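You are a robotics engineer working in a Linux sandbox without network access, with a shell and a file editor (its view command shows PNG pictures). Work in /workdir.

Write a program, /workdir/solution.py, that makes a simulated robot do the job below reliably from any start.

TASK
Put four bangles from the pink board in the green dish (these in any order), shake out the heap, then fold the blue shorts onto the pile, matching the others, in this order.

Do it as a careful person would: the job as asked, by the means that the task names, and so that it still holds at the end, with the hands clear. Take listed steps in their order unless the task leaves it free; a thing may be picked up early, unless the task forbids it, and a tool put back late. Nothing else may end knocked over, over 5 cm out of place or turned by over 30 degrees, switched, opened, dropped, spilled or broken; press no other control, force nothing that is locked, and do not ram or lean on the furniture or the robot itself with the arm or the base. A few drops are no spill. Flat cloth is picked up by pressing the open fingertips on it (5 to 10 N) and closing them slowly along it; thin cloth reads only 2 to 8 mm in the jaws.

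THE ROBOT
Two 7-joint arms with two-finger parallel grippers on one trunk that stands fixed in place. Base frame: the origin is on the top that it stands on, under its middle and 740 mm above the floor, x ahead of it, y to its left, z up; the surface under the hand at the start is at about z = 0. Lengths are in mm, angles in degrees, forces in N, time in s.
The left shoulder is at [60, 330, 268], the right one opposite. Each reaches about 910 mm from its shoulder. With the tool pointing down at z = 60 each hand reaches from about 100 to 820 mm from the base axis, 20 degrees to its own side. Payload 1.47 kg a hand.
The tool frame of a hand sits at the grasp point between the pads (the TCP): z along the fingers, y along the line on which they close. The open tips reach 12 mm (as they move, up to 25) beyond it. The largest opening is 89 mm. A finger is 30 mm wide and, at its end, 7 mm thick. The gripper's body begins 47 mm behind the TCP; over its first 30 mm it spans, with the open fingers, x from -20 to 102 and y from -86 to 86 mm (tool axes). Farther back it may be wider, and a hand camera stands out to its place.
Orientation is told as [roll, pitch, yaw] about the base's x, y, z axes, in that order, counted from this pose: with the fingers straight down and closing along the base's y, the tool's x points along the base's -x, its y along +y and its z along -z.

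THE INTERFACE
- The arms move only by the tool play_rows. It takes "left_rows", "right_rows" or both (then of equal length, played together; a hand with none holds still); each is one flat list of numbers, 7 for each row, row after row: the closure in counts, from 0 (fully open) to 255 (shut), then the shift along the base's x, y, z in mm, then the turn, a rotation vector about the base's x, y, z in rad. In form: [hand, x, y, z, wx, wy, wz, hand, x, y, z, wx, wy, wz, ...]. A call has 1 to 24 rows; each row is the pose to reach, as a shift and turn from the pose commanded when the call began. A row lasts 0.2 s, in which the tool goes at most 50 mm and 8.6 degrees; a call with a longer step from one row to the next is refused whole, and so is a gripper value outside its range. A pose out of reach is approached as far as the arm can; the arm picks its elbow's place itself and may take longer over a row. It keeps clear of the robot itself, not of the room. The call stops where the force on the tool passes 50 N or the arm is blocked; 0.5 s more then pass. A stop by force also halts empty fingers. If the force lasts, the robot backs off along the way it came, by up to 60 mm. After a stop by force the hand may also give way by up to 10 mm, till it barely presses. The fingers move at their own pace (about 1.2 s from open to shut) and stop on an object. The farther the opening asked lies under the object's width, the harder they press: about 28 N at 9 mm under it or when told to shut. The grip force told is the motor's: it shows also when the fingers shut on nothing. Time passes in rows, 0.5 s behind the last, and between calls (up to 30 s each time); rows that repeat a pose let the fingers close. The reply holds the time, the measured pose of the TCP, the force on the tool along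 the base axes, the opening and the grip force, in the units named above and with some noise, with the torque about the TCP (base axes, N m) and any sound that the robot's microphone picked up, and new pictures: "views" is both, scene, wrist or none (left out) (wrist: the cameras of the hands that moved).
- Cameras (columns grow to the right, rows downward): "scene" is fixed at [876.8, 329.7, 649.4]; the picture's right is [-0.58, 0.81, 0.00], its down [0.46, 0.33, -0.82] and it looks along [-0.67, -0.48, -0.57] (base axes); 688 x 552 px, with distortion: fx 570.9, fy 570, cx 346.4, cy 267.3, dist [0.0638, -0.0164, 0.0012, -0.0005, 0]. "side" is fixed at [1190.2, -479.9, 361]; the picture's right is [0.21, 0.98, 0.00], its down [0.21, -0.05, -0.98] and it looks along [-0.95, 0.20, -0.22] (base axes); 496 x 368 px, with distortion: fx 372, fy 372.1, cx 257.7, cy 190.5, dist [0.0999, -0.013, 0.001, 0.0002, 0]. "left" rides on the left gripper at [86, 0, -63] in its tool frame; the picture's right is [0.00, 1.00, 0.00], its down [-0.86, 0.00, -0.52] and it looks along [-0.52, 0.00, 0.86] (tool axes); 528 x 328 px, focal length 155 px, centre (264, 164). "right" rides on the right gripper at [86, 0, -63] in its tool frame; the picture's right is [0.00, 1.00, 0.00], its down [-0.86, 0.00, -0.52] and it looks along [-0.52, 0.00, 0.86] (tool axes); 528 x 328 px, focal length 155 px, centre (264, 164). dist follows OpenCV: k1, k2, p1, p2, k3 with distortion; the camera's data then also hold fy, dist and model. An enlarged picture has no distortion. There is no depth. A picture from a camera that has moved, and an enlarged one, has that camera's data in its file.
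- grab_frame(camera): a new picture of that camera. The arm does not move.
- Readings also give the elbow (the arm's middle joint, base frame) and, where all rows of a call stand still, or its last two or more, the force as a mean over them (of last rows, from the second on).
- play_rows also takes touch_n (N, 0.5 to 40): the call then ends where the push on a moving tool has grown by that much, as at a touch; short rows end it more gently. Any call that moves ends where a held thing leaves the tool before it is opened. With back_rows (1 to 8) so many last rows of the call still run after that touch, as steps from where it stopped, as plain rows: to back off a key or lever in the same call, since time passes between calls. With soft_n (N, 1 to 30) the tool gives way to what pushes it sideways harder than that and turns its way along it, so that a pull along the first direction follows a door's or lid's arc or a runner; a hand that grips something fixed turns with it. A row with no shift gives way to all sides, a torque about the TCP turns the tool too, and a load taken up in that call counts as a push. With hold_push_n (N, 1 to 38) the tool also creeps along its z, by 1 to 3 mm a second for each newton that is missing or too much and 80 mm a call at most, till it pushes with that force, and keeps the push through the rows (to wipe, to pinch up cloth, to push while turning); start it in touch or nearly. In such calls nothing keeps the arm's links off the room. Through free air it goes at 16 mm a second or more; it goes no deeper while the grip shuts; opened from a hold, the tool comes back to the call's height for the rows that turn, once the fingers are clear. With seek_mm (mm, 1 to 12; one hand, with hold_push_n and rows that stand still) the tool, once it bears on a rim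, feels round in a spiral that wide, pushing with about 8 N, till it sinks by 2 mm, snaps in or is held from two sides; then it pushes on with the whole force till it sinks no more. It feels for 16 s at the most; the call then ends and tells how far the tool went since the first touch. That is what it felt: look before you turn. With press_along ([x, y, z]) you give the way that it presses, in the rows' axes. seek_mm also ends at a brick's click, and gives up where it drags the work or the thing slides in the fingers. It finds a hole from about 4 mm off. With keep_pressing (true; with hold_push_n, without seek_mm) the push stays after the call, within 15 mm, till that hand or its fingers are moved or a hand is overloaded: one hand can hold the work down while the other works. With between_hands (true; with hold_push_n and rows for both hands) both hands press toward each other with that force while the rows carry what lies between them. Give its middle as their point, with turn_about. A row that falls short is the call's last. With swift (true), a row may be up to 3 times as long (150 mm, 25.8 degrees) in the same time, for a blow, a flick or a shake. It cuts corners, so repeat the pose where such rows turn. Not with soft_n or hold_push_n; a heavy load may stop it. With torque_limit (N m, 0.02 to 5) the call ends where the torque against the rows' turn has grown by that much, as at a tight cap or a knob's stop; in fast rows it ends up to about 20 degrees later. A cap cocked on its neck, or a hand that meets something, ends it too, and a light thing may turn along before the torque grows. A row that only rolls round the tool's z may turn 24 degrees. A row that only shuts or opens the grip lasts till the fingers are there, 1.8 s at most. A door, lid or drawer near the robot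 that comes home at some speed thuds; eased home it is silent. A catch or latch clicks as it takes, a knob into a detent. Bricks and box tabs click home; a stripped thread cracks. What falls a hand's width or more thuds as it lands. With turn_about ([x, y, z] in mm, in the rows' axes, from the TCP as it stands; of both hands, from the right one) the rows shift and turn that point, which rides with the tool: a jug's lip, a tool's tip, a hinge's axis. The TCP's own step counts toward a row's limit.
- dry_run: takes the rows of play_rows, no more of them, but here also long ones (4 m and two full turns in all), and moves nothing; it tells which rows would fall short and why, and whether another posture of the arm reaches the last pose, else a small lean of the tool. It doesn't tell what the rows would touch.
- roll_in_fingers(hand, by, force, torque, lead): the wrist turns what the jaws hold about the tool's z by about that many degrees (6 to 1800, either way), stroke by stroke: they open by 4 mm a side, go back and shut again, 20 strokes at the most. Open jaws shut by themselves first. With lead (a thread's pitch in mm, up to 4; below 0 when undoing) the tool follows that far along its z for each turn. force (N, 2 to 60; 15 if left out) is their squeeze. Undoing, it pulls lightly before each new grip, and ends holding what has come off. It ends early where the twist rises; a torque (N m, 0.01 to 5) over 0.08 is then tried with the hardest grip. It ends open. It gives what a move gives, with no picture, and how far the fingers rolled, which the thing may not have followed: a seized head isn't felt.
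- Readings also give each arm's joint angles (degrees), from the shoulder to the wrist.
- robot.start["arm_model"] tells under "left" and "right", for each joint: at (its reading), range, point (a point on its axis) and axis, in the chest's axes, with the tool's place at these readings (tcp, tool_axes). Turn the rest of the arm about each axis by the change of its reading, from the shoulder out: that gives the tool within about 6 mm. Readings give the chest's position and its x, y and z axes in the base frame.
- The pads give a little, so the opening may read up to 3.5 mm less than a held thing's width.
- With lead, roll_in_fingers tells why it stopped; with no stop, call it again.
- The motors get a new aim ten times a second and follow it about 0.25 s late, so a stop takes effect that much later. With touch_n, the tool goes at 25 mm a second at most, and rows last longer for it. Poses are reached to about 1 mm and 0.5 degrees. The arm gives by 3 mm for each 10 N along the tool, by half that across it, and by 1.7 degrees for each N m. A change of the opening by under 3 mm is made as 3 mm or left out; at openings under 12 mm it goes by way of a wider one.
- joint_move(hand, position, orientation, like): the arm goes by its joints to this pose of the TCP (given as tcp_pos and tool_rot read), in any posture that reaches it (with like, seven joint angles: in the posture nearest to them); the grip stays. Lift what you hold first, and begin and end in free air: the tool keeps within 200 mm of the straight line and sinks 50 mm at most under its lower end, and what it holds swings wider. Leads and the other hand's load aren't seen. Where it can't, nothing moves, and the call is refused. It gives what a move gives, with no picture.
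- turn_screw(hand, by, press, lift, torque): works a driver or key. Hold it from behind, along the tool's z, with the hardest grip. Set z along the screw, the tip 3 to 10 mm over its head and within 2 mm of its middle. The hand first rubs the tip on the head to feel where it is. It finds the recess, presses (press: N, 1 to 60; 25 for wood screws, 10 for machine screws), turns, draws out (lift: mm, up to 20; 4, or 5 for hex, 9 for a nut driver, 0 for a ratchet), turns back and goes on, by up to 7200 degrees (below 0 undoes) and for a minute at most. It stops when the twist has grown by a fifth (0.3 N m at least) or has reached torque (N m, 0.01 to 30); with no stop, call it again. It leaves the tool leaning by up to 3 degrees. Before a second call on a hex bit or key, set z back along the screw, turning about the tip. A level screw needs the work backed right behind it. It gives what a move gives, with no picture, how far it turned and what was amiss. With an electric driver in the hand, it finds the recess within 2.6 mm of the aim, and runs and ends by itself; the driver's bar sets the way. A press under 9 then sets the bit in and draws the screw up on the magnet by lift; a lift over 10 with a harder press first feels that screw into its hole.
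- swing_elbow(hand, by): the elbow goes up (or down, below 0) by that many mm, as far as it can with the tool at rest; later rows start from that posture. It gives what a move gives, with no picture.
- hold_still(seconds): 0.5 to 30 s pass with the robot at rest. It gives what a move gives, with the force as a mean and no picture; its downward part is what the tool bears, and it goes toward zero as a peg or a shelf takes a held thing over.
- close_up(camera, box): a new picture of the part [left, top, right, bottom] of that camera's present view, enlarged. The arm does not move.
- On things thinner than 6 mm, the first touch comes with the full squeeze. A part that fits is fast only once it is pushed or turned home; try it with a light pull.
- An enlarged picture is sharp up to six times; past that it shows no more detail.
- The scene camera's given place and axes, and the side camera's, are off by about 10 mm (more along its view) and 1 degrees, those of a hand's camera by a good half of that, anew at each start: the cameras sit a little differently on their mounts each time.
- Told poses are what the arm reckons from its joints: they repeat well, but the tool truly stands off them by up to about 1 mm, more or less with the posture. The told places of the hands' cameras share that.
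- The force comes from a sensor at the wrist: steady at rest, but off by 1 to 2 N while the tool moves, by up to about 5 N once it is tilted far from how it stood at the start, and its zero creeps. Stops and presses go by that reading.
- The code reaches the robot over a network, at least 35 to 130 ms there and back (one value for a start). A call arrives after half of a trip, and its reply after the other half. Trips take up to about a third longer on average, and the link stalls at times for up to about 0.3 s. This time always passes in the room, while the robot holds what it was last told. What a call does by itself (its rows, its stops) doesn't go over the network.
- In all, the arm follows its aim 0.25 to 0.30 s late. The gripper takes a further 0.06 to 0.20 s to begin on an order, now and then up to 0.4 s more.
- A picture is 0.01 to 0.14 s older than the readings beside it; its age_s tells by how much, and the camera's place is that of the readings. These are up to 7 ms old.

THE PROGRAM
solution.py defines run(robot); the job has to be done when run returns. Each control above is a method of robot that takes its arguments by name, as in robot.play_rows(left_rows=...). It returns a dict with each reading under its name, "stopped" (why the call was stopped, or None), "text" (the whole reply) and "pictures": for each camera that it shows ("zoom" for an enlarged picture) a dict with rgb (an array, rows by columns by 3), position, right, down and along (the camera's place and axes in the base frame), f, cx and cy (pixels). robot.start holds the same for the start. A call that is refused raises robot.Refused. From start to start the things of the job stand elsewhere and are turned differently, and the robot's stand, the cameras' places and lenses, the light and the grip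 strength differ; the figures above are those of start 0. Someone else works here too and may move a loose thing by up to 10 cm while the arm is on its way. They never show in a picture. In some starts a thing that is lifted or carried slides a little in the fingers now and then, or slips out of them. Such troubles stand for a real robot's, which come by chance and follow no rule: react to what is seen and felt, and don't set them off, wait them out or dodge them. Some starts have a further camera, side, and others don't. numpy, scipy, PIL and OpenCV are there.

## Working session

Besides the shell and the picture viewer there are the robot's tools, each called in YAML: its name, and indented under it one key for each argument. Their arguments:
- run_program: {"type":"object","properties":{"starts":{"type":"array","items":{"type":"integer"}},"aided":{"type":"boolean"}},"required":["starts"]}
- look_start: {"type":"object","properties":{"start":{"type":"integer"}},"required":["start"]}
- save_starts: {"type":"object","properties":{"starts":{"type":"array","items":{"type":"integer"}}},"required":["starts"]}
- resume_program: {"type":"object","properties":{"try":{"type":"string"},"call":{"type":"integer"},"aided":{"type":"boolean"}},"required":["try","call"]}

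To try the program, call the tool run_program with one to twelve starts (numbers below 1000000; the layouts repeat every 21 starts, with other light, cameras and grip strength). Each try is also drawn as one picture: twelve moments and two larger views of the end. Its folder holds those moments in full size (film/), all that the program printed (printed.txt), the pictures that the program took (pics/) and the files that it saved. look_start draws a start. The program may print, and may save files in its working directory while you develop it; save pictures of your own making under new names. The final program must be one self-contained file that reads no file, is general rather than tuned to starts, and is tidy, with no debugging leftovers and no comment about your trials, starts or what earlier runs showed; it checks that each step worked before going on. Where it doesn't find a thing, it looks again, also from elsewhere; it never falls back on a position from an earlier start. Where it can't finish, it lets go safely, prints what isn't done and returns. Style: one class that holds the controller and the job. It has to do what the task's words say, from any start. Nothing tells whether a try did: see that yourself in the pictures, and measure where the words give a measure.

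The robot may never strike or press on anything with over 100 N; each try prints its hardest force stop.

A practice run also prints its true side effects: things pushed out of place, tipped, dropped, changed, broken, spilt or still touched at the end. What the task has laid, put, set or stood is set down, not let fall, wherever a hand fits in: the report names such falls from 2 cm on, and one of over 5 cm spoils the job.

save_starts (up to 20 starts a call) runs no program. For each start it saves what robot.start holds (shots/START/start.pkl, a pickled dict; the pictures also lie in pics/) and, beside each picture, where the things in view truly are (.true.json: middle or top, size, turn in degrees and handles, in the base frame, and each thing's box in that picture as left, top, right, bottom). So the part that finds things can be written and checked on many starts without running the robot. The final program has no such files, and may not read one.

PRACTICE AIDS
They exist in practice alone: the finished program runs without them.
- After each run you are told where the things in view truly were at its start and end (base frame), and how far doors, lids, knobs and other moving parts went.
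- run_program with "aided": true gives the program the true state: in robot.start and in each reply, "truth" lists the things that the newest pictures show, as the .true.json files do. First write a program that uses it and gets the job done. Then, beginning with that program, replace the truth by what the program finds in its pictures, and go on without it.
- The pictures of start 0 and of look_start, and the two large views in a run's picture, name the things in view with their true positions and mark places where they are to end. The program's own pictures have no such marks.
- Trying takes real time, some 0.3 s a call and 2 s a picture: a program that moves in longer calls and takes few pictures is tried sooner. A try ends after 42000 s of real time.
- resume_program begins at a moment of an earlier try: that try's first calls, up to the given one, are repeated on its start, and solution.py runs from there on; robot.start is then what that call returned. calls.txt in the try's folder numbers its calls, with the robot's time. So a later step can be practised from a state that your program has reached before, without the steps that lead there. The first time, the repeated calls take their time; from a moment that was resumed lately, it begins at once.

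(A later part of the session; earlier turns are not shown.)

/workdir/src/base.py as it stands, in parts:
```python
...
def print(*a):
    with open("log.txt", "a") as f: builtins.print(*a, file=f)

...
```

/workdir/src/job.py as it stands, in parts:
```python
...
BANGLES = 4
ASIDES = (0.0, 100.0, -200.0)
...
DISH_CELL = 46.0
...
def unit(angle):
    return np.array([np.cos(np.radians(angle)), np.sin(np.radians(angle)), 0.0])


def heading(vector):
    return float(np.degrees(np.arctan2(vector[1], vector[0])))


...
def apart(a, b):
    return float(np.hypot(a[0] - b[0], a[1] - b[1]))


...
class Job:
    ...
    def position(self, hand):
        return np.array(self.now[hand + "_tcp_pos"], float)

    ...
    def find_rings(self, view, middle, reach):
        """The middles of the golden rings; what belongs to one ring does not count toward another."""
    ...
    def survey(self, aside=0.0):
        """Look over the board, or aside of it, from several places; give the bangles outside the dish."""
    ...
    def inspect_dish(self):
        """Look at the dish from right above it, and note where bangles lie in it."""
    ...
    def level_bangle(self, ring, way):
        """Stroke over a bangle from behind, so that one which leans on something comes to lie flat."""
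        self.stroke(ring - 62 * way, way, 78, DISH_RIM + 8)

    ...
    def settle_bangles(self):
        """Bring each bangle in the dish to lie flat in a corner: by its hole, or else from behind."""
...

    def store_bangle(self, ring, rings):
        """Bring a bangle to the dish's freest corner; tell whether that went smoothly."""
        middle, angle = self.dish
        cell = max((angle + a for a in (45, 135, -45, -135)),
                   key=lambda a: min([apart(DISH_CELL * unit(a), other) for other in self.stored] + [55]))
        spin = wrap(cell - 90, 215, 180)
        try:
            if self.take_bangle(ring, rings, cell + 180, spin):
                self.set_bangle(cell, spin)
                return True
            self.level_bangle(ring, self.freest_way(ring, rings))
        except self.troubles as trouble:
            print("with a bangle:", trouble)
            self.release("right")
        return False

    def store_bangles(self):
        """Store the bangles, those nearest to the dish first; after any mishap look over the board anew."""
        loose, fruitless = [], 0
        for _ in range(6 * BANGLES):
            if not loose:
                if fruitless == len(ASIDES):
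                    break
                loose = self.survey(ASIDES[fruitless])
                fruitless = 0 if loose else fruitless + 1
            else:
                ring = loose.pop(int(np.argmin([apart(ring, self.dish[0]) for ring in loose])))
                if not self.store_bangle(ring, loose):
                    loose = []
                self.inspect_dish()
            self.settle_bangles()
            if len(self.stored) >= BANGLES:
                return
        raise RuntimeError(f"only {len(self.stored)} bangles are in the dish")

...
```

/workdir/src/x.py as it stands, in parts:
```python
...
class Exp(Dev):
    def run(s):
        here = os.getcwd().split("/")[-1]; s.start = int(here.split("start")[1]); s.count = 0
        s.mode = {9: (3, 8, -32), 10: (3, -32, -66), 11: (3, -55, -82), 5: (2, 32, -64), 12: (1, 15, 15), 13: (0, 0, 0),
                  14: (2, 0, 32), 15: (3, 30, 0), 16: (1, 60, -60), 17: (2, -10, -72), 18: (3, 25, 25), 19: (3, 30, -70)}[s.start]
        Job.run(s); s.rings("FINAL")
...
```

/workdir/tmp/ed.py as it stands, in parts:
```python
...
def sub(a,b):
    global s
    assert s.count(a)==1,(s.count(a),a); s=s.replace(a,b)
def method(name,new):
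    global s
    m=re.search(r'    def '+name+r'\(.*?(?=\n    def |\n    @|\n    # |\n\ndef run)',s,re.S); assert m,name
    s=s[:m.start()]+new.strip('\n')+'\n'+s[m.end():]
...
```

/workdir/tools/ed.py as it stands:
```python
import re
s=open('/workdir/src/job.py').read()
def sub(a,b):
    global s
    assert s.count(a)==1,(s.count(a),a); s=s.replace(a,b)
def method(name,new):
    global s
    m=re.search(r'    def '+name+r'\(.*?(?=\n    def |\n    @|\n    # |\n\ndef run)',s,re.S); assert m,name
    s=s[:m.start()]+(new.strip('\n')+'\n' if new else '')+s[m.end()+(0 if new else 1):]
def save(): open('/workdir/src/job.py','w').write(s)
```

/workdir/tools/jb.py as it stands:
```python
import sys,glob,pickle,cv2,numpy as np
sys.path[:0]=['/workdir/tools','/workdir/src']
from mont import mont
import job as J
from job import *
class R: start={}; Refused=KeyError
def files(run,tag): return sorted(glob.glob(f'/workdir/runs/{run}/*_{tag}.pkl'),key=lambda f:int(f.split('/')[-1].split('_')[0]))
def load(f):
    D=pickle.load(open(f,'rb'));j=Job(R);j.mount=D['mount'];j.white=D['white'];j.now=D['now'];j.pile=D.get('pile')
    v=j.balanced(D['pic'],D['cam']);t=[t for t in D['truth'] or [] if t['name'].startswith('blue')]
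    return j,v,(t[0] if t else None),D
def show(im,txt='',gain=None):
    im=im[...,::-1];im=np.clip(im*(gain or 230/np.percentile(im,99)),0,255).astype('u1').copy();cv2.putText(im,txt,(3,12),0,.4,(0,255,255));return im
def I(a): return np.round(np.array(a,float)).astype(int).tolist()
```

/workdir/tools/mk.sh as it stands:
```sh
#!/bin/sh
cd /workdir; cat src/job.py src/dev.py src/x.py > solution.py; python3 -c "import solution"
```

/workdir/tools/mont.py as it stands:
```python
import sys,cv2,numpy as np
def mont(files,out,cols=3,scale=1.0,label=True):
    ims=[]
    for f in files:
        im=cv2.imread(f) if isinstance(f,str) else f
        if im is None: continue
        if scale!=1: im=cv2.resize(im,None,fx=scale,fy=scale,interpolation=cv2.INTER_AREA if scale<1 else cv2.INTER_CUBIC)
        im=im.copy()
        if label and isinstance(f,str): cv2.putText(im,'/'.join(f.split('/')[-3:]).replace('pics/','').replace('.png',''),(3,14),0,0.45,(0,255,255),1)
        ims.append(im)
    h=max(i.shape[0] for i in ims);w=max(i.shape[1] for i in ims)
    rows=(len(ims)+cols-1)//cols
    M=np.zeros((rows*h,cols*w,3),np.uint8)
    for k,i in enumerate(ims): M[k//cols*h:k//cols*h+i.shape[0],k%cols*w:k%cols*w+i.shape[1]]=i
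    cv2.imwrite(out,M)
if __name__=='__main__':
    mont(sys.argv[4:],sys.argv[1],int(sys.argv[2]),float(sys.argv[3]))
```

```bash
cd /workdir; for s in 14 16 18 19; do echo "=== $s"; grep -E "DROPPED|TAKE|LEVELLED|FINAL|with a|STROKE|DRAGGED|stored|Not done" runs/077_start$s/log.txt | sed -n '/DROPPED/,$p' | cut -c1-140; done
```

```text
=== 14
DROPPED t=79 dish [472, 26] [[37, 31, 19], [-25, 35, 19], [2, 39, 37], [-24, -364, 9]]
with a bangle: test drop
  dish [4, 1] stored [[-4, 45], [-26, 36], [40, 39]]
STROKE [-26, 33] [-9, -75] z 39
DRAGGED t=93 dish [472, 26] [[37, 31, 19], [-19, 15, 19], [-19, 14, 44], [-24, -364, 9]]
  dish [4, 2] stored [[-22, 18], [39, 35]]
STROKE [7, -37] [-36, 69] z 38
LEVELLED t=104 dish [470, 29] [[37, 30, 19], [-37, 42, 19], [-33, 46, 43], [-22, -367, 9]]
  dish [3, 1] stored [[-40, 52], [38, 35], [-42, 67]]
STROKE [-41, 64] [14, -40] z 55
DRAGGED t=114 dish [470, 29] [[37, 30, 19], [-37, 41, 19], [-30, 50, 39], [-22, -367, 9]]
  dish [4, 1] stored [[-39, 49], [39, 36]]
STROKE [-70, 103] [39, -68] z 38
LEVELLED t=125 dish [470, 29] [[42, 29, 19], [-37, 39, 19], [-15, 31, 33], [-22, -367, 9]]
  dish [4, 1] stored [[-40, 42], [-15, 37], [45, 36]]
STROKE [42, 35] [-18, -9] z 14
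DRAGGED t=136 dish [470, 29] [[37, 28, 19], [-37, 39, 19], [-21, 26, 34], [-22, -367, 9]]
  dish [4, 1] stored [[-24, 30], [-41, 42], [37, 32]]
STROKE [-13, 91] [-13, -77] z 37
LEVELLED t=148 dish [470, 29] [[38, 28, 19], [-37, 38, 19], [-15, -17, 19], [-22, -367, 9]]
  dish [4, 1] stored [[-16, -16], [-40, 41], [39, 31]]
STROKE [-38, 39] [16, -11] z 14
DRAGGED t=158 dish [470, 29] [[38, 28, 19], [-25, 35, 19], [-13, -21, 19], [-22, -367, 9]]
  dish [4, 1] stored [[-26, 36], [-14, -23], [38, 31]]
STROKE [44, -2] [-73, -26] z 38
LEVELLED t=170 dish [470, 29] [[38, 28, 19], [-25, 35, 19], [-13, -21, 19], [-22, -367, 9]]
  dish [4, 1] stored [[-26, 36], [-14, -23], [38, 31]]
  dish [4, 1] stored [[-26, 36], [-13, -23], [40, 31]]
STROKE [-16, -24] [-29, -10] z 15
DRAGGED t=194 dish [470, 29] [[38, 28, 19], [-25, 35, 19], [-35, -28, 19], [-22, -367, 9]]
  dish [4, 1] stored [[-26, 37], [-38, -31], [39, 31]]
TAKE [-22, -371] True
  dish [4, 1] stored [[-26, 37], [-38, -31], [33, -34], [39, 31]]
FINAL t=214 dish [470, 29] [[38, 28, 19], [-25, 35, 19], [-35, -28, 19], [33, -32, 19]]
=== 16
DROPPED t=53 dish [467, 179] [[29, 36, 19], [74, -59, 31], [-54, -437, 9], [90, -216, 15]]
with a bangle: test drop
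  dish [0, 2] stored [[28, 38]]
  dish [0, 2] stored [[28, 38]]
TAKE [78, -39] False
STROKE [47, -93] [39, 68] z 46
LEVELLED t=81 dish [467, 179] [[29, 36, 19], [82, -52, 30], [-54, -437, 9], [90, -216, 15]]
  dish [-1, 3] stored [[28, 37]]
  dish [0, 2] stored [[28, 38]]
TAKE [84, -33] False
STROKE [53, -87] [39, 68] z 38
LEVELLED t=108 dish [467, 179] [[29, 36, 19], [95, -47, 26], [-54, -437, 9], [90, -216, 15]]
  dish [0, 2] stored [[28, 38]]
  dish [0, 2] stored [[28, 38]]
TAKE [90, -213] True
  dish [0, 2] stored [[-34, 32], [28, 38]]
TAKE [-53, -438] True
  dish [0, 3] stored [[-34, 32], [33, -29], [28, 37]]
  dish [0, 3] stored [[-35, 32], [33, -29], [28, 38]]
TAKE [82, -21] False
STROKE [51, -74] [39, 68] z 39
LEVELLED t=194 dish [466, 179] [[29, 36, 19], [113, -50, 12], [-32, 31, 19], [34, -27, 19]]
  dish [0, 3] stored [[-34, 32], [33, -29], [28, 37]]
  dish [0, 2] stored [[-34, 32], [33, -29], [28, 38]]
TAKE [114, -49] True
  dish [0, 2] stored [[-30, -32], [-34, 32], [33, -29], [28, 37]]
FINAL t=232 dish [466, 179] [[29, 36, 19], [-28, -30, 19], [-33, 31, 19], [34, -27, 19]]
=== 18
DROPPED t=126 dish [497, 21] [[34, 32, 19], [-29, 33, 19], [34, -30, 19], [30, 31, 37]]
with a bangle: test drop
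  dish [2, 2] stored [[37, -32], [35, 36], [-31, 34]]
  dish [1, 2] stored [[37, -32], [35, 36], [-30, 34]]
  dish [2, 2] stored [[37, -32], [35, 37], [-30, 34]]
  dish [2, 2] stored [[37, -31], [35, 37], [-30, 35]]
Not done: putting the bangles in the dish and folding the shorts onto the pile (only 3 bangles are in the dish).
FINAL t=178 dish [497, 21] [[34, 32, 19], [-29, 33, 19], [34, -30, 19], [30, 31, 37]]
=== 19
DROPPED t=90 dish [486, 108] [[34, 30, 19], [-30, 30, 19], [34, -31, 19], [35, -63, 39]]
with a bangle: test drop
  dish [2, 0] stored [[-32, 31], [35, 29], [34, -35]]
  dish [2, -1] stored [[-33, 32], [35, 30], [34, -35]]
  dish [1, -1] stored [[-32, 32], [35, 30], [34, -35]]
  dish [2, -1] stored [[-33, 32], [35, 31], [34, -34]]
Not done: putting the bangles in the dish and folding the shorts onto the pile (only 3 bangles are in the dish).
FINAL t=143 dish [486, 108] [[34, 30, 19], [-30, 30, 19], [34, -31, 19], [35, -63, 39]]
```

```bash
cd /workdir; python3 - <<'E'
import sys; sys.path.insert(0,'tools')
from ed import sub, method, save
sub('''    def store_bangle(self, ring, rings):
        """Bring a bangle to the dish's freest corner; tell whether that went smoothly."""
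        middle, angle = self.dish
        cell = max((angle + a for a in (45, 135, -45, -135)),
                   key=lambda a: min([apart(DISH_CELL * unit(a), other) for other in self.stored] + [55]))
''','''    def freest_corner(self):
        """The heading of the dish's corner that has most room for a bangle."""
        return max((self.dish[1] + a for a in (45, 135, -45, -135)),
                   key=lambda a: min([apart(DISH_CELL * unit(a), other) for other in self.stored] + [55]))

    def unstack_bangles(self):
        """Stroke over the bangles in the dish toward its freest corner, as one may lie unseen on another."""
        goal = DISH_CELL * unit(self.freest_corner())
        for offset in self.stored:
            self.level_bangle(self.dish[0] + offset, unit(heading(goal - offset)))
        self.inspect_dish()

    def store_bangle(self, ring, rings):
        """Bring a bangle to the dish's freest corner; tell whether that went smoothly."""
        cell = self.freest_corner()
''')
sub('''                fruitless = 0 if loose else fruitless + 1
''','''                fruitless = 0 if loose else fruitless + 1
                if fruitless and len(self.stored) < BANGLES:
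                    self.unstack_bangles()
''')
save()
s=open('src/x.py').read()
s=s.replace("19: (3, 30, -70)}","19: (3, 30, -70), 0: (3, 45, -50), 1: (1, 30, 30)}")
open('src/x.py','w').write(s)
E
grep -n "def store_bangles" -A24 src/job.py; sh tools/mk.sh; cp src/job.py src/job_078.py
```

```text
826:    def store_bangles(self):
827-        """Store the bangles, those nearest to the dish first; after any mishap look over the board anew."""
828-        loose, fruitless = [], 0
829-        for _ in range(6 * BANGLES):
830-            if not loose:
831-                if fruitless == len(ASIDES):
832-                    break
833-                loose = self.survey(ASIDES[fruitless])
834-                fruitless = 0 if loose else fruitless + 1
835-                if fruitless and len(self.stored) < BANGLES:
836-                    self.unstack_bangles()
837-            else:
838-                ring = loose.pop(int(np.argmin([apart(ring, self.dish[0]) for ring in loose])))
839-                if not self.store_bangle(ring, loose):
840-                    loose = []
841-                self.inspect_dish()
842-            self.settle_bangles()
843-            if len(self.stored) >= BANGLES:
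844-                return
845-        raise RuntimeError(f"only {len(self.stored)} bangles are in the dish")
846-
847-    # The shorts
848-
849-    def find_shorts(self):
850-        """The outline of the shorts, seen from right above them."""
```

run_program:
  starts: [18,19,0,1]
  aided: true

```text
start 18: the program ran to its end; ended at 161 s after 132 calls; force stops 0; side effects: none; picture: runs/078_start18/film.png
truly, at the start (base frame, mm): bangle middle [539.0, -202.0, 15.0], turned -90.0 degrees; keep dish top [497.0, 21.0, 10.0], turned 90.0 degrees; bangle middle [534.0, -119.0, 15.0], turned -90.0 degrees; bangle middle [443.0, -331.0, 9.0], turned 77.0 degrees; bangle middle [448.0, -116.0, 15.0], turned -90.0 degrees; blue denim shorts middle [151.0, -845.0, 33.0], its own corners (two of the hem, then the upper outer ends) [[59.0, -872.0, 1.0], [173.0, -905.0, 1.0], [206.0, -847.0, 3.0], [65.0, -737.0, 6.0]], the middle of its top edge [227.0, -772.0, 1.0], 24% lying open; folded cream shorts middle [259.0, -59.0, 34.0], turned 91.0 degrees; folded black shorts middle [269.0, -58.0, 15.0], turned 88.0 degrees; pink board middle [345.0, -67.0, 3.0], turned 90.0 degrees; green dish middle [497.0, 21.0, 19.0], turned 90.0 degrees
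truly, at the end (base frame, mm): bangle middle [530.0, 53.0, 19.0], turned -134.0 degrees; keep dish top [497.0, 21.0, 10.0], turned 90.0 degrees; bangle middle [468.0, 54.0, 19.0], turned -108.0 degrees; bangle middle [530.0, -8.0, 19.0], turned -88.0 degrees; bangle middle [471.0, -6.0, 19.0], turned 88.0 degrees; blue denim shorts middle [151.0, -845.0, 33.0], its own corners (two of the hem, then the upper outer ends) [[59.0, -872.0, 1.0], [173.0, -905.0, 1.0], [206.0, -847.0, 3.0], [65.0, -737.0, 6.0]], the middle of its top edge [227.0, -772.0, 1.0], 24% lying open; green dish middle [497.0, 21.0, 19.0], turned 90.0 degrees; pink board middle [345.0, -67.0, 3.0], turned 90.0 degrees; folded cream shorts middle [259.0, -59.0, 34.0], turned 91.0 degrees; folded black shorts middle [269.0, -58.0, 15.0], turned 88.0 degrees; yellow small plug middle [341.0, 295.0, 6.0], turned 90.0 degrees; yellow wide plug middle [340.0, 355.0, 6.0], turned 90.0 degrees; white small plug middle [339.0, 409.0, 6.0], turned 90.0 degrees; yellow lead middle [459.0, 325.0, 2.0]; white wide plug middle [340.0, 469.0, 6.0], turned 90.0 degrees; white lead middle [460.0, 439.0, 2.0]
truly, parts that move: pink mailer front wall turns from 90 (shut) to 0 (open) degrees: 0 at the start, 0 to 0 on the way, 0 at the end; pink mailer left front ear turns from 90 (shut) to 0 (open) degrees: -0 at the start, -0 to -0 on the way, -0 at the end; pink mailer right front ear turns from 90 (shut) to 0 (open) degrees: -0 at the start, -0 to -0 on the way, -0 at the end

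start 19: the program ran to its end; ended at 237 s after 189 calls; force stops 0; side effects: none; picture: runs/078_start19/film.png
truly, at the start (base frame, mm): bangle middle [524.0, -32.0, 15.0], turned -90.0 degrees; keep dish top [486.0, 108.0, 10.0], turned 90.0 degrees; bangle middle [399.0, -304.0, 9.0], turned 61.0 degrees; bangle middle [528.0, -115.0, 15.0], turned -90.0 degrees; bangle middle [438.0, -30.0, 15.0], turned -90.0 degrees; blue denim shorts middle [224.0, -784.0, 33.0], its own corners (two of the hem, then the upper outer ends) [[132.0, -810.0, 1.0], [245.0, -844.0, 1.0], [279.0, -787.0, 3.0], [140.0, -675.0, 6.0]], the middle of its top edge [300.0, -712.0, 1.0], 24% lying open; folded cream shorts middle [248.0, 26.0, 34.0], turned 91.0 degrees; pink board middle [334.0, 19.0, 3.0], turned 90.0 degrees; folded black shorts middle [258.0, 28.0, 15.0], turned 88.0 degrees; green dish middle [486.0, 108.0, 19.0], turned 90.0 degrees
truly, at the end (base frame, mm): bangle middle [518.0, 139.0, 19.0], turned -90.0 degrees; keep dish top [486.0, 108.0, 10.0], turned 90.0 degrees; bangle middle [456.0, 139.0, 19.0], turned -88.0 degrees; bangle middle [519.0, 77.0, 19.0], turned -93.0 degrees; bangle middle [456.0, 77.0, 19.0], turned -69.0 degrees; blue denim shorts middle [224.0, -784.0, 33.0], its own corners (two of the hem, then the upper outer ends) [[132.0, -810.0, 1.0], [245.0, -844.0, 1.0], [279.0, -787.0, 3.0], [140.0, -675.0, 6.0]], the middle of its top edge [300.0, -712.0, 1.0], 24% lying open; green dish middle [486.0, 108.0, 19.0], turned 90.0 degrees; pink board middle [334.0, 19.0, 3.0], turned 90.0 degrees; folded cream shorts middle [248.0, 26.0, 34.0], turned 91.0 degrees; folded black shorts middle [258.0, 28.0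, 15.0], turned 88.0 degrees; yellow small plug middle [341.0, 345.0, 6.0], turned 90.0 degrees; yellow lead middle [459.0, 375.0, 2.0]; yellow wide plug middle [340.0, 405.0, 6.0], turned 90.0 degrees; white small plug middle [339.0, 459.0, 6.0], turned 90.0 degrees; white wide plug middle [340.0, 519.0, 6.0], turned 90.0 degrees; white lead middle [460.0, 489.0, 2.0]

start 0: the program ran to its end; ended at 159 s after 136 calls; force stops 0; side effects: none; picture: runs/078_start0/film.png
truly, at the start (base frame, mm): bangle middle [531.0, -172.0, 14.0], turned 71.0 degrees; keep dish top [488.0, 99.0, 10.0], turned 86.0 degrees; bangle middle [431.0, -35.0, 15.0], turned -94.0 degrees; bangle middle [530.0, -62.0, 15.0], turned 27.0 degrees; bangle middle [430.0, -318.0, 9.0], turned 39.0 degrees; blue denim shorts middle [187.0, -687.0, 33.0], its own corners (two of the hem, then the upper outer ends) [[115.0, -749.0, 1.0], [232.0, -732.0, 1.0], [238.0, -666.0, 3.0], [64.0, -624.0, 6.0]], the middle of its top edge [225.0, -589.0, 1.0], 24% lying open; folded cream shorts middle [245.0, 32.0, 34.0], turned 88.0 degrees; pink board middle [330.0, 19.0, 3.0], turned 86.0 degrees; folded black shorts middle [253.0, 29.0, 15.0], turned 85.0 degrees; green dish middle [488.0, 99.0, 19.0], turned 86.0 degrees
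truly, at the end (base frame, mm): bangle middle [521.0, 131.0, 19.0], turned -134.0 degrees; keep dish top [488.0, 99.0, 10.0], turned 86.0 degrees; bangle middle [459.0, 134.0, 19.0], turned 32.0 degrees; bangle middle [518.0, 67.0, 19.0], turned 75.0 degrees; bangle middle [454.0, 76.0, 19.0], turned 45.0 degrees; blue denim shorts middle [187.0, -687.0, 33.0], its own corners (two of the hem, then the upper outer ends) [[115.0, -749.0, 1.0], [232.0, -732.0, 1.0], [238.0, -666.0, 3.0], [64.0, -624.0, 6.0]], the middle of its top edge [225.0, -589.0, 1.0], 24% lying open; green dish middle [488.0, 99.0, 19.0], turned 86.0 degrees; pink board middle [330.0, 19.0, 3.0], turned 86.0 degrees; folded cream shorts middle [245.0, 32.0, 34.0], turned 88.0 degrees; folded black shorts middle [253.0, 29.0, 15.0], turned 85.0 degrees; yellow small plug middle [341.0, 345.0, 6.0], turned 90.0 degrees; yellow lead middle [459.0, 375.0, 2.0]; yellow wide plug middle [340.0, 405.0, 6.0], turned 90.0 degrees; white small plug middle [339.0, 459.0, 6.0], turned 90.0 degrees; white wide plug middle [340.0, 519.0, 6.0], turned 90.0 degrees; white lead middle [460.0, 489.0, 2.0]
truly, parts that move: pink mailer front wall turns from 90 (shut) to 0 (open) degrees: 0 at the start, 0 to 0 on the way, 0 at the end; pink mailer left front ear turns from 90 (shut) to 0 (open) degrees: -0 at the start, -0 to -0 on the way, -0 at the end; pink mailer right front ear turns from 90 (shut) to 0 (open) degrees: -0 at the start, -0 to -0 on the way, -0 at the end; pink mailer left inner wall turns from 90 (shut) to 0 (open) degrees: 0 at the start, 0 to 0 on the way, 0 at the end; pink mailer left wall top turns from 90 (shut) to 0 (open) degrees: 0 at the start, 0 to 0 on the way, 0 at the end; pink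 mailer right outer wall turns from 90 (shut) to 0 (open) degrees: 0 at the start, 0 to 0 on the way, 0 at the end

start 1: the program ran to its end; ended at 438 s after 331 calls; force stops 0; side effects: none; picture: runs/078_start1/film.png
truly, at the start (base frame, mm): bangle middle [553.0, -103.0, 13.0], turned 87.0 degrees; keep dish top [471.0, 159.0, 10.0], turned 89.0 degrees; bangle middle [424.0, -61.0, 15.0], turned -91.0 degrees; bangle middle [507.0, 18.0, 15.0], turned -91.0 degrees; bangle middle [421.0, 22.0, 15.0], turned -91.0 degrees; blue denim shorts middle [241.0, -706.0, 33.0], its own corners (two of the hem, then the upper outer ends) [[173.0, -774.0, 1.0], [288.0, -748.0, 1.0], [290.0, -682.0, 3.0], [114.0, -652.0, 6.0]], the middle of its top edge [272.0, -606.0, 1.0], 24% lying open; folded cream shorts middle [232.0, 80.0, 34.0], turned 90.0 degrees; folded black shorts middle [242.0, 81.0, 15.0], turned 88.0 degrees; pink board middle [318.0, 71.0, 3.0], turned 89.0 degrees; green dish middle [471.0, 159.0, 19.0], turned 89.0 degrees
truly, at the end (base frame, mm): bangle middle [503.0, 188.0, 19.0], turned -88.0 degrees; keep dish top [471.0, 159.0, 10.0], turned 89.0 degrees; bangle middle [500.0, 188.0, 37.0], turned -104.0 degrees; bangle middle [553.0, -103.0, 13.0], turned 87.0 degrees; blue denim shorts middle [241.0, -706.0, 33.0], its own corners (two of the hem, then the upper outer ends) [[173.0, -774.0, 1.0], [288.0, -748.0, 1.0], [290.0, -682.0, 3.0], [114.0, -652.0, 6.0]], the middle of its top edge [272.0, -606.0, 1.0], 24% lying open; bangle middle [424.0, -61.0, 15.0], turned -91.0 degrees; green dish middle [471.0, 159.0, 19.0], turned 89.0 degrees; pink board middle [318.0, 71.0, 3.0], turned 89.0 degrees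; folded cream shorts middle [232.0, 80.0, 34.0], turned 90.0 degrees; folded black shorts middle [242.0, 81.0, 15.0], turned 88.0 degrees; yellow small plug middle [341.0, 395.0, 6.0], turned 90.0 degrees; yellow lead middle [459.0, 425.0, 2.0]; yellow wide plug middle [340.0, 455.0, 6.0], turned 90.0 degrees; white small plug middle [339.0, 509.0, 6.0], turned 90.0 degrees; white wide plug middle [340.0, 569.0, 6.0], turned 90.0 degrees
truly, parts that move: pink mailer front wall turns from 90 (shut) to 0 (open) degrees: 0 at the start, 0 to 0 on the way, 0 at the end; pink mailer right front ear turns from 90 (shut) to 0 (open) degrees: -0 at the start, -0 to -0 on the way, -0 at the end; pink mailer left front ear turns from 90 (shut) to 0 (open) degrees: -0 at the start, -0 to -0 on the way, -0 at the end
```

```bash
cd /workdir; grep -E "DROPPED|TAKE|LEVELLED|FINAL|with a|STROKE|DRAGGED|stored|Not done|rings err" runs/078_start1/log.txt | sed -n '/DROPPED/,$p' | cut -c1-140 | head -22; python3 - <<'E'
import sys; sys.path.insert(0,'tools')
from jb import *
F=files('078_start1','survey')
for f in F[5:9]:
    j,v,t,D=load(f)
    print(f.split('/')[-1], I(j.position('right')), I(np.array(j.find_rings(v,(380,-200),450))-[471,159,0]))
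E
```

```text
DROPPED t=59 dish [471, 159] [[32, 29, 19], [41, 22, 38], [82, -262, 13], [-47, -220, 15]]
with a bangle: test drop
  dish [0, -2] stored [[43, 28]]
STROKE [40, 29] [-18, 7] z 32
DRAGGED t=73 dish [471, 159] [[32, 29, 19], [29, 29, 37], [82, -262, 13], [-47, -220, 15]]
  dish [0, -2] stored [[36, 35]]
  dish [0, -2] stored [[37, 36]]
  rings err [[0, 2], [0, -1], [1, 213]] pile err ([-1, 1], np.float64(0.5))
TAKE [37, 74] False
STROKE [37, 12] [0, 78] z 41
LEVELLED t=105 dish [471, 159] [[32, 29, 19], [29, 29, 37], [82, -262, 13], [-47, -220, 15]]
  dish [0, -1] stored [[36, 35]]
  dish [0, -1] stored [[36, 35]]
  rings err [[0, 2], [1, 0], [0, 214]] pile err ([-1, 1], np.float64(0.5))
TAKE [36, 74] False
STROKE [36, 12] [0, 78] z 51
LEVELLED t=138 dish [471, 159] [[32, 29, 19], [29, 29, 37], [82, -262, 13], [-47, -220, 15]]
  dish [0, -2] stored [[35, 34]]
  dish [0, -2] stored [[35, 35]]
  rings err [[0, 2], [1, -1], [1, 214]] pile err ([-1, 1], np.float64(0.5))
TAKE [37, 74] False
STROKE [37, 12] [0, 78] z 52
18_survey.pkl [361, -235, 300] [[-47, -218, 14], [82, -263, 14], [37, 72, 14]]
19_survey.pkl [303, 18, 379] [[40, 41, 14], [-45, -221, 14], [82, -262, 14]]
20_survey.pkl [469, -117, 221] [[-48, -220, 14], [83, -263, 14]]
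21_survey.pkl [426, 100, 169] [[83, -262, 14], [-46, -222, 14], [36, 33, 14]]
```

```bash
cd /workdir; python3 - <<'E'
import sys; sys.path.insert(0,'tools')
from ed import sub, method, save
method("store_bangles", '''
    def in_turn(self, rings, missed):
        """Bangles in the order of taking: the least often missed, and of those the nearest to the dish."""
        ranked = [(sum(apart(ring, place) < 15 for place in missed), apart(ring, self.dish[0]), ring)
                  for ring in rings]
        return [ring for misses, _, ring in sorted(ranked, key=lambda entry: entry[:2]) if misses < 2]

    def store_bangles(self):
        """Store the bangles one by one; after any mishap look over the board anew."""
        loose, missed, fruitless = [], [], 0
        for _ in range(8 * BANGLES):
            if loose:
                ring = loose.pop(0)
                if not self.store_bangle(ring, loose):
                    loose, missed = [], missed + [ring]
                self.inspect_dish()
            elif fruitless < len(ASIDES):
                loose = self.in_turn(self.survey(ASIDES[fruitless]), missed)
                fruitless = 0 if loose else fruitless + 1
                if fruitless and len(self.stored) < BANGLES:
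                    self.unstack_bangles()
                    missed = []
            else:
                break
            self.settle_bangles()
            if len(self.stored) >= BANGLES:
                return
        raise RuntimeError(f"only {len(self.stored)} bangles are in the dish")
''')
save()
s=open('src/x.py').read()
s=s.replace("1: (1, 30, 30)}","1: (1, 30, 30), 2: (2, -30, 30), 3: (3, 60, -62)}")
open('src/x.py','w').write(s)
E
sh tools/mk.sh; cp src/job.py src/job_079.py
```

```text
(no output)
```

run_program:
  starts: [1,2,3,19]
  aided: true

```text
start 1: the program ran to its end; ended at 153 s after 120 calls; force stops 0; side effects: none; picture: runs/079_start1/film.png
truly, at the start (base frame, mm): bangle middle [553.0, -103.0, 13.0], turned 87.0 degrees; keep dish top [471.0, 159.0, 10.0], turned 89.0 degrees; bangle middle [424.0, -61.0, 15.0], turned -91.0 degrees; bangle middle [507.0, 18.0, 15.0], turned -91.0 degrees; bangle middle [421.0, 22.0, 15.0], turned -91.0 degrees; blue denim shorts middle [241.0, -706.0, 33.0], its own corners (two of the hem, then the upper outer ends) [[173.0, -774.0, 1.0], [288.0, -748.0, 1.0], [290.0, -682.0, 3.0], [114.0, -652.0, 6.0]], the middle of its top edge [272.0, -606.0, 1.0], 24% lying open; folded cream shorts middle [232.0, 80.0, 34.0], turned 90.0 degrees; folded black shorts middle [242.0, 81.0, 15.0], turned 88.0 degrees; pink board middle [318.0, 71.0, 3.0], turned 89.0 degrees; green dish middle [471.0, 159.0, 19.0], turned 89.0 degrees
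truly, at the end (base frame, mm): bangle middle [504.0, 191.0, 19.0], turned -89.0 degrees; keep dish top [471.0, 159.0, 10.0], turned 89.0 degrees; bangle middle [500.0, 134.0, 19.0], turned -105.0 degrees; bangle middle [441.0, 189.0, 19.0], turned -86.0 degrees; bangle middle [439.0, 128.0, 19.0], turned 79.0 degrees; blue denim shorts middle [241.0, -706.0, 33.0], its own corners (two of the hem, then the upper outer ends) [[173.0, -774.0, 1.0], [288.0, -748.0, 1.0], [290.0, -682.0, 3.0], [114.0, -652.0, 6.0]], the middle of its top edge [272.0, -606.0, 1.0], 24% lying open; green dish middle [471.0, 159.0, 19.0], turned 89.0 degrees; pink board middle [318.0, 71.0, 3.0], turned 89.0 degrees; folded cream shorts middle [232.0, 80.0, 34.0], turned 90.0 degrees; folded black shorts middle [242.0, 81.0, 15.0], turned 88.0 degrees; yellow small plug middle [341.0, 395.0, 6.0], turned 90.0 degrees; yellow lead middle [459.0, 425.0, 2.0]; yellow wide plug middle [340.0, 455.0, 6.0], turned 90.0 degrees; white small plug middle [339.0, 509.0, 6.0], turned 90.0 degrees; white wide plug middle [340.0, 569.0, 6.0], turned 90.0 degrees
truly, parts that move: pink mailer front wall turns from 90 (shut) to 0 (open) degrees: 0 at the start, 0 to 0 on the way, 0 at the end; pink mailer right front ear turns from 90 (shut) to 0 (open) degrees: -0 at the start, -0 to -0 on the way, -0 at the end; pink mailer left front ear turns from 90 (shut) to 0 (open) degrees: -0 at the start, -0 to -0 on the way, -0 at the end; pink mailer left outer wall turns from 90 (shut) to 0 (open) degrees: 0 at the start, 0 to 0 on the way, 0 at the end; pink mailer left wall top turns from 90 (shut) to 0 (open) degrees: 0 at the start, 0 to 0 on the way, 0 at the end

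start 2: the program ran to its end; ended at 164 s after 133 calls; force stops 0; side effects: none; picture: runs/079_start2/film.png
truly, at the start (base frame, mm): bangle middle [571.0, -136.0, 15.0], turned -28.0 degrees; keep dish top [486.0, -1.0, 10.0], turned 91.0 degrees; bangle middle [531.0, -223.0, 15.0], turned -89.0 degrees; bangle middle [472.0, -364.0, 9.0], turned -30.0 degrees; bangle middle [439.0, -139.0, 15.0], turned -89.0 degrees; blue denim shorts middle [248.0, -807.0, 33.0], its own corners (two of the hem, then the upper outer ends) [[186.0, -879.0, 1.0], [300.0, -845.0, 1.0], [296.0, -778.0, 3.0], [117.0, -763.0, 6.0]], the middle of its top edge [272.0, -704.0, 1.0], 24% lying open; green dish middle [486.0, -1.0, 19.0], turned 91.0 degrees; pink board middle [335.0, -92.0, 3.0], turned 91.0 degrees; folded cream shorts middle [249.0, -86.0, 34.0], turned 92.0 degrees; folded black shorts middle [259.0, -83.0, 15.0], turned 89.0 degrees
truly, at the end (base frame, mm): bangle middle [516.0, 32.0, 19.0], turned -127.0 degrees; keep dish top [486.0, -1.0, 10.0], turned 91.0 degrees; bangle middle [455.0, 30.0, 19.0], turned -22.0 degrees; bangle middle [453.0, -36.0, 19.0], turned -89.0 degrees; bangle middle [520.0, -34.0, 19.0], turned -26.0 degrees; blue denim shorts middle [248.0, -807.0, 33.0], its own corners (two of the hem, then the upper outer ends) [[186.0, -879.0, 1.0], [300.0, -845.0, 1.0], [296.0, -778.0, 3.0], [117.0, -763.0, 6.0]], the middle of its top edge [272.0, -704.0, 1.0], 24% lying open; green dish middle [486.0, -1.0, 19.0], turned 91.0 degrees; pink board middle [335.0, -93.0, 3.0], turned 91.0 degrees; folded cream shorts middle [249.0, -86.0, 34.0], turned 92.0 degrees; folded black shorts middle [259.0, -83.0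, 15.0], turned 89.0 degrees; yellow wide plug middle [340.0, 355.0, 6.0], turned 90.0 degrees; yellow small plug middle [341.0, 295.0, 6.0], turned 90.0 degrees; white small plug middle [339.0, 409.0, 6.0], turned 90.0 degrees; yellow lead middle [459.0, 325.0, 2.0]; white wide plug middle [340.0, 469.0, 6.0], turned 90.0 degrees; white lead middle [460.0, 439.0, 2.0]
truly, parts that move: pink mailer left front ear turns from 90 (shut) to 0 (open) degrees: -0 at the start, -0 to -0 on the way, -0 at the end; pink mailer front wall turns from 90 (shut) to 0 (open) degrees: 0 at the start, 0 to 0 on the way, 0 at the end; pink mailer right front ear turns from 90 (shut) to 0 (open) degrees: -0 at the start, -0 to -0 on the way, -0 at the end

start 3: the program ran to its end; ended at 134 s after 111 calls; force stops 0; side effects: none; picture: runs/079_start3/film.png
truly, at the start (base frame, mm): bangle middle [527.0, -122.0, 15.0], turned 119.0 degrees; keep dish top [482.0, 121.0, 10.0], turned 87.0 degrees; bangle middle [543.0, -23.0, 15.0], turned 15.0 degrees; bangle middle [427.0, -14.0, 15.0], turned -93.0 degrees; bangle middle [426.0, -96.0, 15.0], turned -93.0 degrees; blue denim shorts middle [143.0, -727.0, 33.0], its own corners (two of the hem, then the upper outer ends) [[99.0, -812.0, 2.0], [201.0, -752.0, 1.0], [182.0, -689.0, 3.0], [5.0, -715.0, 6.0]], the middle of its top edge [142.0, -622.0, 1.0], 24% lying open; green dish middle [482.0, 121.0, 19.0], turned 87.0 degrees; pink board middle [326.0, 40.0, 3.0], turned 87.0 degrees; folded cream shorts middle [241.0, 52.0, 34.0], turned 88.0 degrees; folded black shorts middle [249.0, 50.0, 15.0], turned 85.0 degrees
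truly, at the end (base frame, mm): bangle middle [517.0, 151.0, 19.0], turned 164.0 degrees; keep dish top [482.0, 121.0, 10.0], turned 87.0 degrees; bangle middle [455.0, 155.0, 19.0], turned 17.0 degrees; bangle middle [445.0, 92.0, 19.0], turned -44.0 degrees; bangle middle [512.0, 87.0, 19.0], turned 153.0 degrees; blue denim shorts middle [143.0, -727.0, 33.0], its own corners (two of the hem, then the upper outer ends) [[99.0, -812.0, 2.0], [201.0, -752.0, 1.0], [182.0, -689.0, 3.0], [5.0, -715.0, 6.0]], the middle of its top edge [142.0, -622.0, 1.0], 24% lying open; green dish middle [482.0, 121.0, 19.0], turned 87.0 degrees; pink board middle [326.0, 40.0, 3.0], turned 87.0 degrees; folded cream shorts middle [241.0, 52.0, 34.0], turned 88.0 degrees; folded black shorts middle [249.0, 50.0, 15.0], turned 85.0 degrees; yellow small plug middle [341.0, 395.0, 6.0], turned 90.0 degrees; yellow lead middle [459.0, 425.0, 2.0]; yellow wide plug middle [340.0, 455.0, 6.0], turned 90.0 degrees; white small plug middle [339.0, 509.0, 6.0], turned 90.0 degrees; white wide plug middle [340.0, 569.0, 6.0], turned 90.0 degrees

start 19: the program ran to its end; ended at 233 s after 187 calls; force stops 0; side effects: none; picture: runs/079_start19/film.png
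truly, at the start (base frame, mm): bangle middle [524.0, -32.0, 15.0], turned -90.0 degrees; keep dish top [486.0, 108.0, 10.0], turned 90.0 degrees; bangle middle [399.0, -304.0, 9.0], turned 61.0 degrees; bangle middle [528.0, -115.0, 15.0], turned -90.0 degrees; bangle middle [438.0, -30.0, 15.0], turned -90.0 degrees; blue denim shorts middle [224.0, -784.0, 33.0], its own corners (two of the hem, then the upper outer ends) [[132.0, -810.0, 1.0], [245.0, -844.0, 1.0], [279.0, -787.0, 3.0], [140.0, -675.0, 6.0]], the middle of its top edge [300.0, -712.0, 1.0], 24% lying open; folded cream shorts middle [248.0, 26.0, 34.0], turned 91.0 degrees; pink board middle [334.0, 19.0, 3.0], turned 90.0 degrees; folded black shorts middle [258.0, 28.0, 15.0], turned 88.0 degrees; green dish middle [486.0, 108.0, 19.0], turned 90.0 degrees
truly, at the end (base frame, mm): bangle middle [519.0, 139.0, 19.0], turned -91.0 degrees; keep dish top [486.0, 108.0, 10.0], turned 90.0 degrees; bangle middle [456.0, 139.0, 19.0], turned -88.0 degrees; bangle middle [519.0, 76.0, 19.0], turned -90.0 degrees; bangle middle [456.0, 77.0, 19.0], turned -62.0 degrees; blue denim shorts middle [224.0, -784.0, 33.0], its own corners (two of the hem, then the upper outer ends) [[132.0, -810.0, 1.0], [245.0, -844.0, 1.0], [279.0, -787.0, 3.0], [140.0, -675.0, 6.0]], the middle of its top edge [300.0, -712.0, 1.0], 24% lying open; green dish middle [486.0, 108.0, 19.0], turned 90.0 degrees; pink board middle [334.0, 19.0, 3.0], turned 90.0 degrees; folded cream shorts middle [248.0, 26.0, 34.0], turned 91.0 degrees; folded black shorts middle [258.0, 28.0, 15.0], turned 88.0 degrees; yellow small plug middle [341.0, 345.0, 6.0], turned 90.0 degrees; yellow lead middle [459.0, 375.0, 2.0]; yellow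 wide plug middle [340.0, 405.0, 6.0], turned 90.0 degrees; white small plug middle [339.0, 459.0, 6.0], turned 90.0 degrees; white wide plug middle [340.0, 519.0, 6.0], turned 90.0 degrees; white lead middle [460.0, 489.0, 2.0]
```

```bash
cd /workdir; cp src/job.py solution.py; python3 - <<'E'
import ast,re
s=open('solution.py').read(); t=ast.parse(s)
names=[n.targets[0].id for n in t.body if isinstance(n,ast.Assign)]+[n.name for n in ast.walk(t) if isinstance(n,ast.FunctionDef)]+[a.asname or a.name for n in t.body if isinstance(n,(ast.Import,ast.ImportFrom)) for a in n.names]
print('unused',[n for n in names if len(re.findall(r'\b'+n+r'\b',s))<2]); print('classes',[n.name for n in t.body if isinstance(n,ast.ClassDef)], 'max line',max(map(len,s.splitlines())), len(s.splitlines()))
print(re.findall(r'\bopen\(|truth|pickle|import os',s))
E
```

```text
unused ['__init__']
classes ['Job'] max line 112 1333
[]
```

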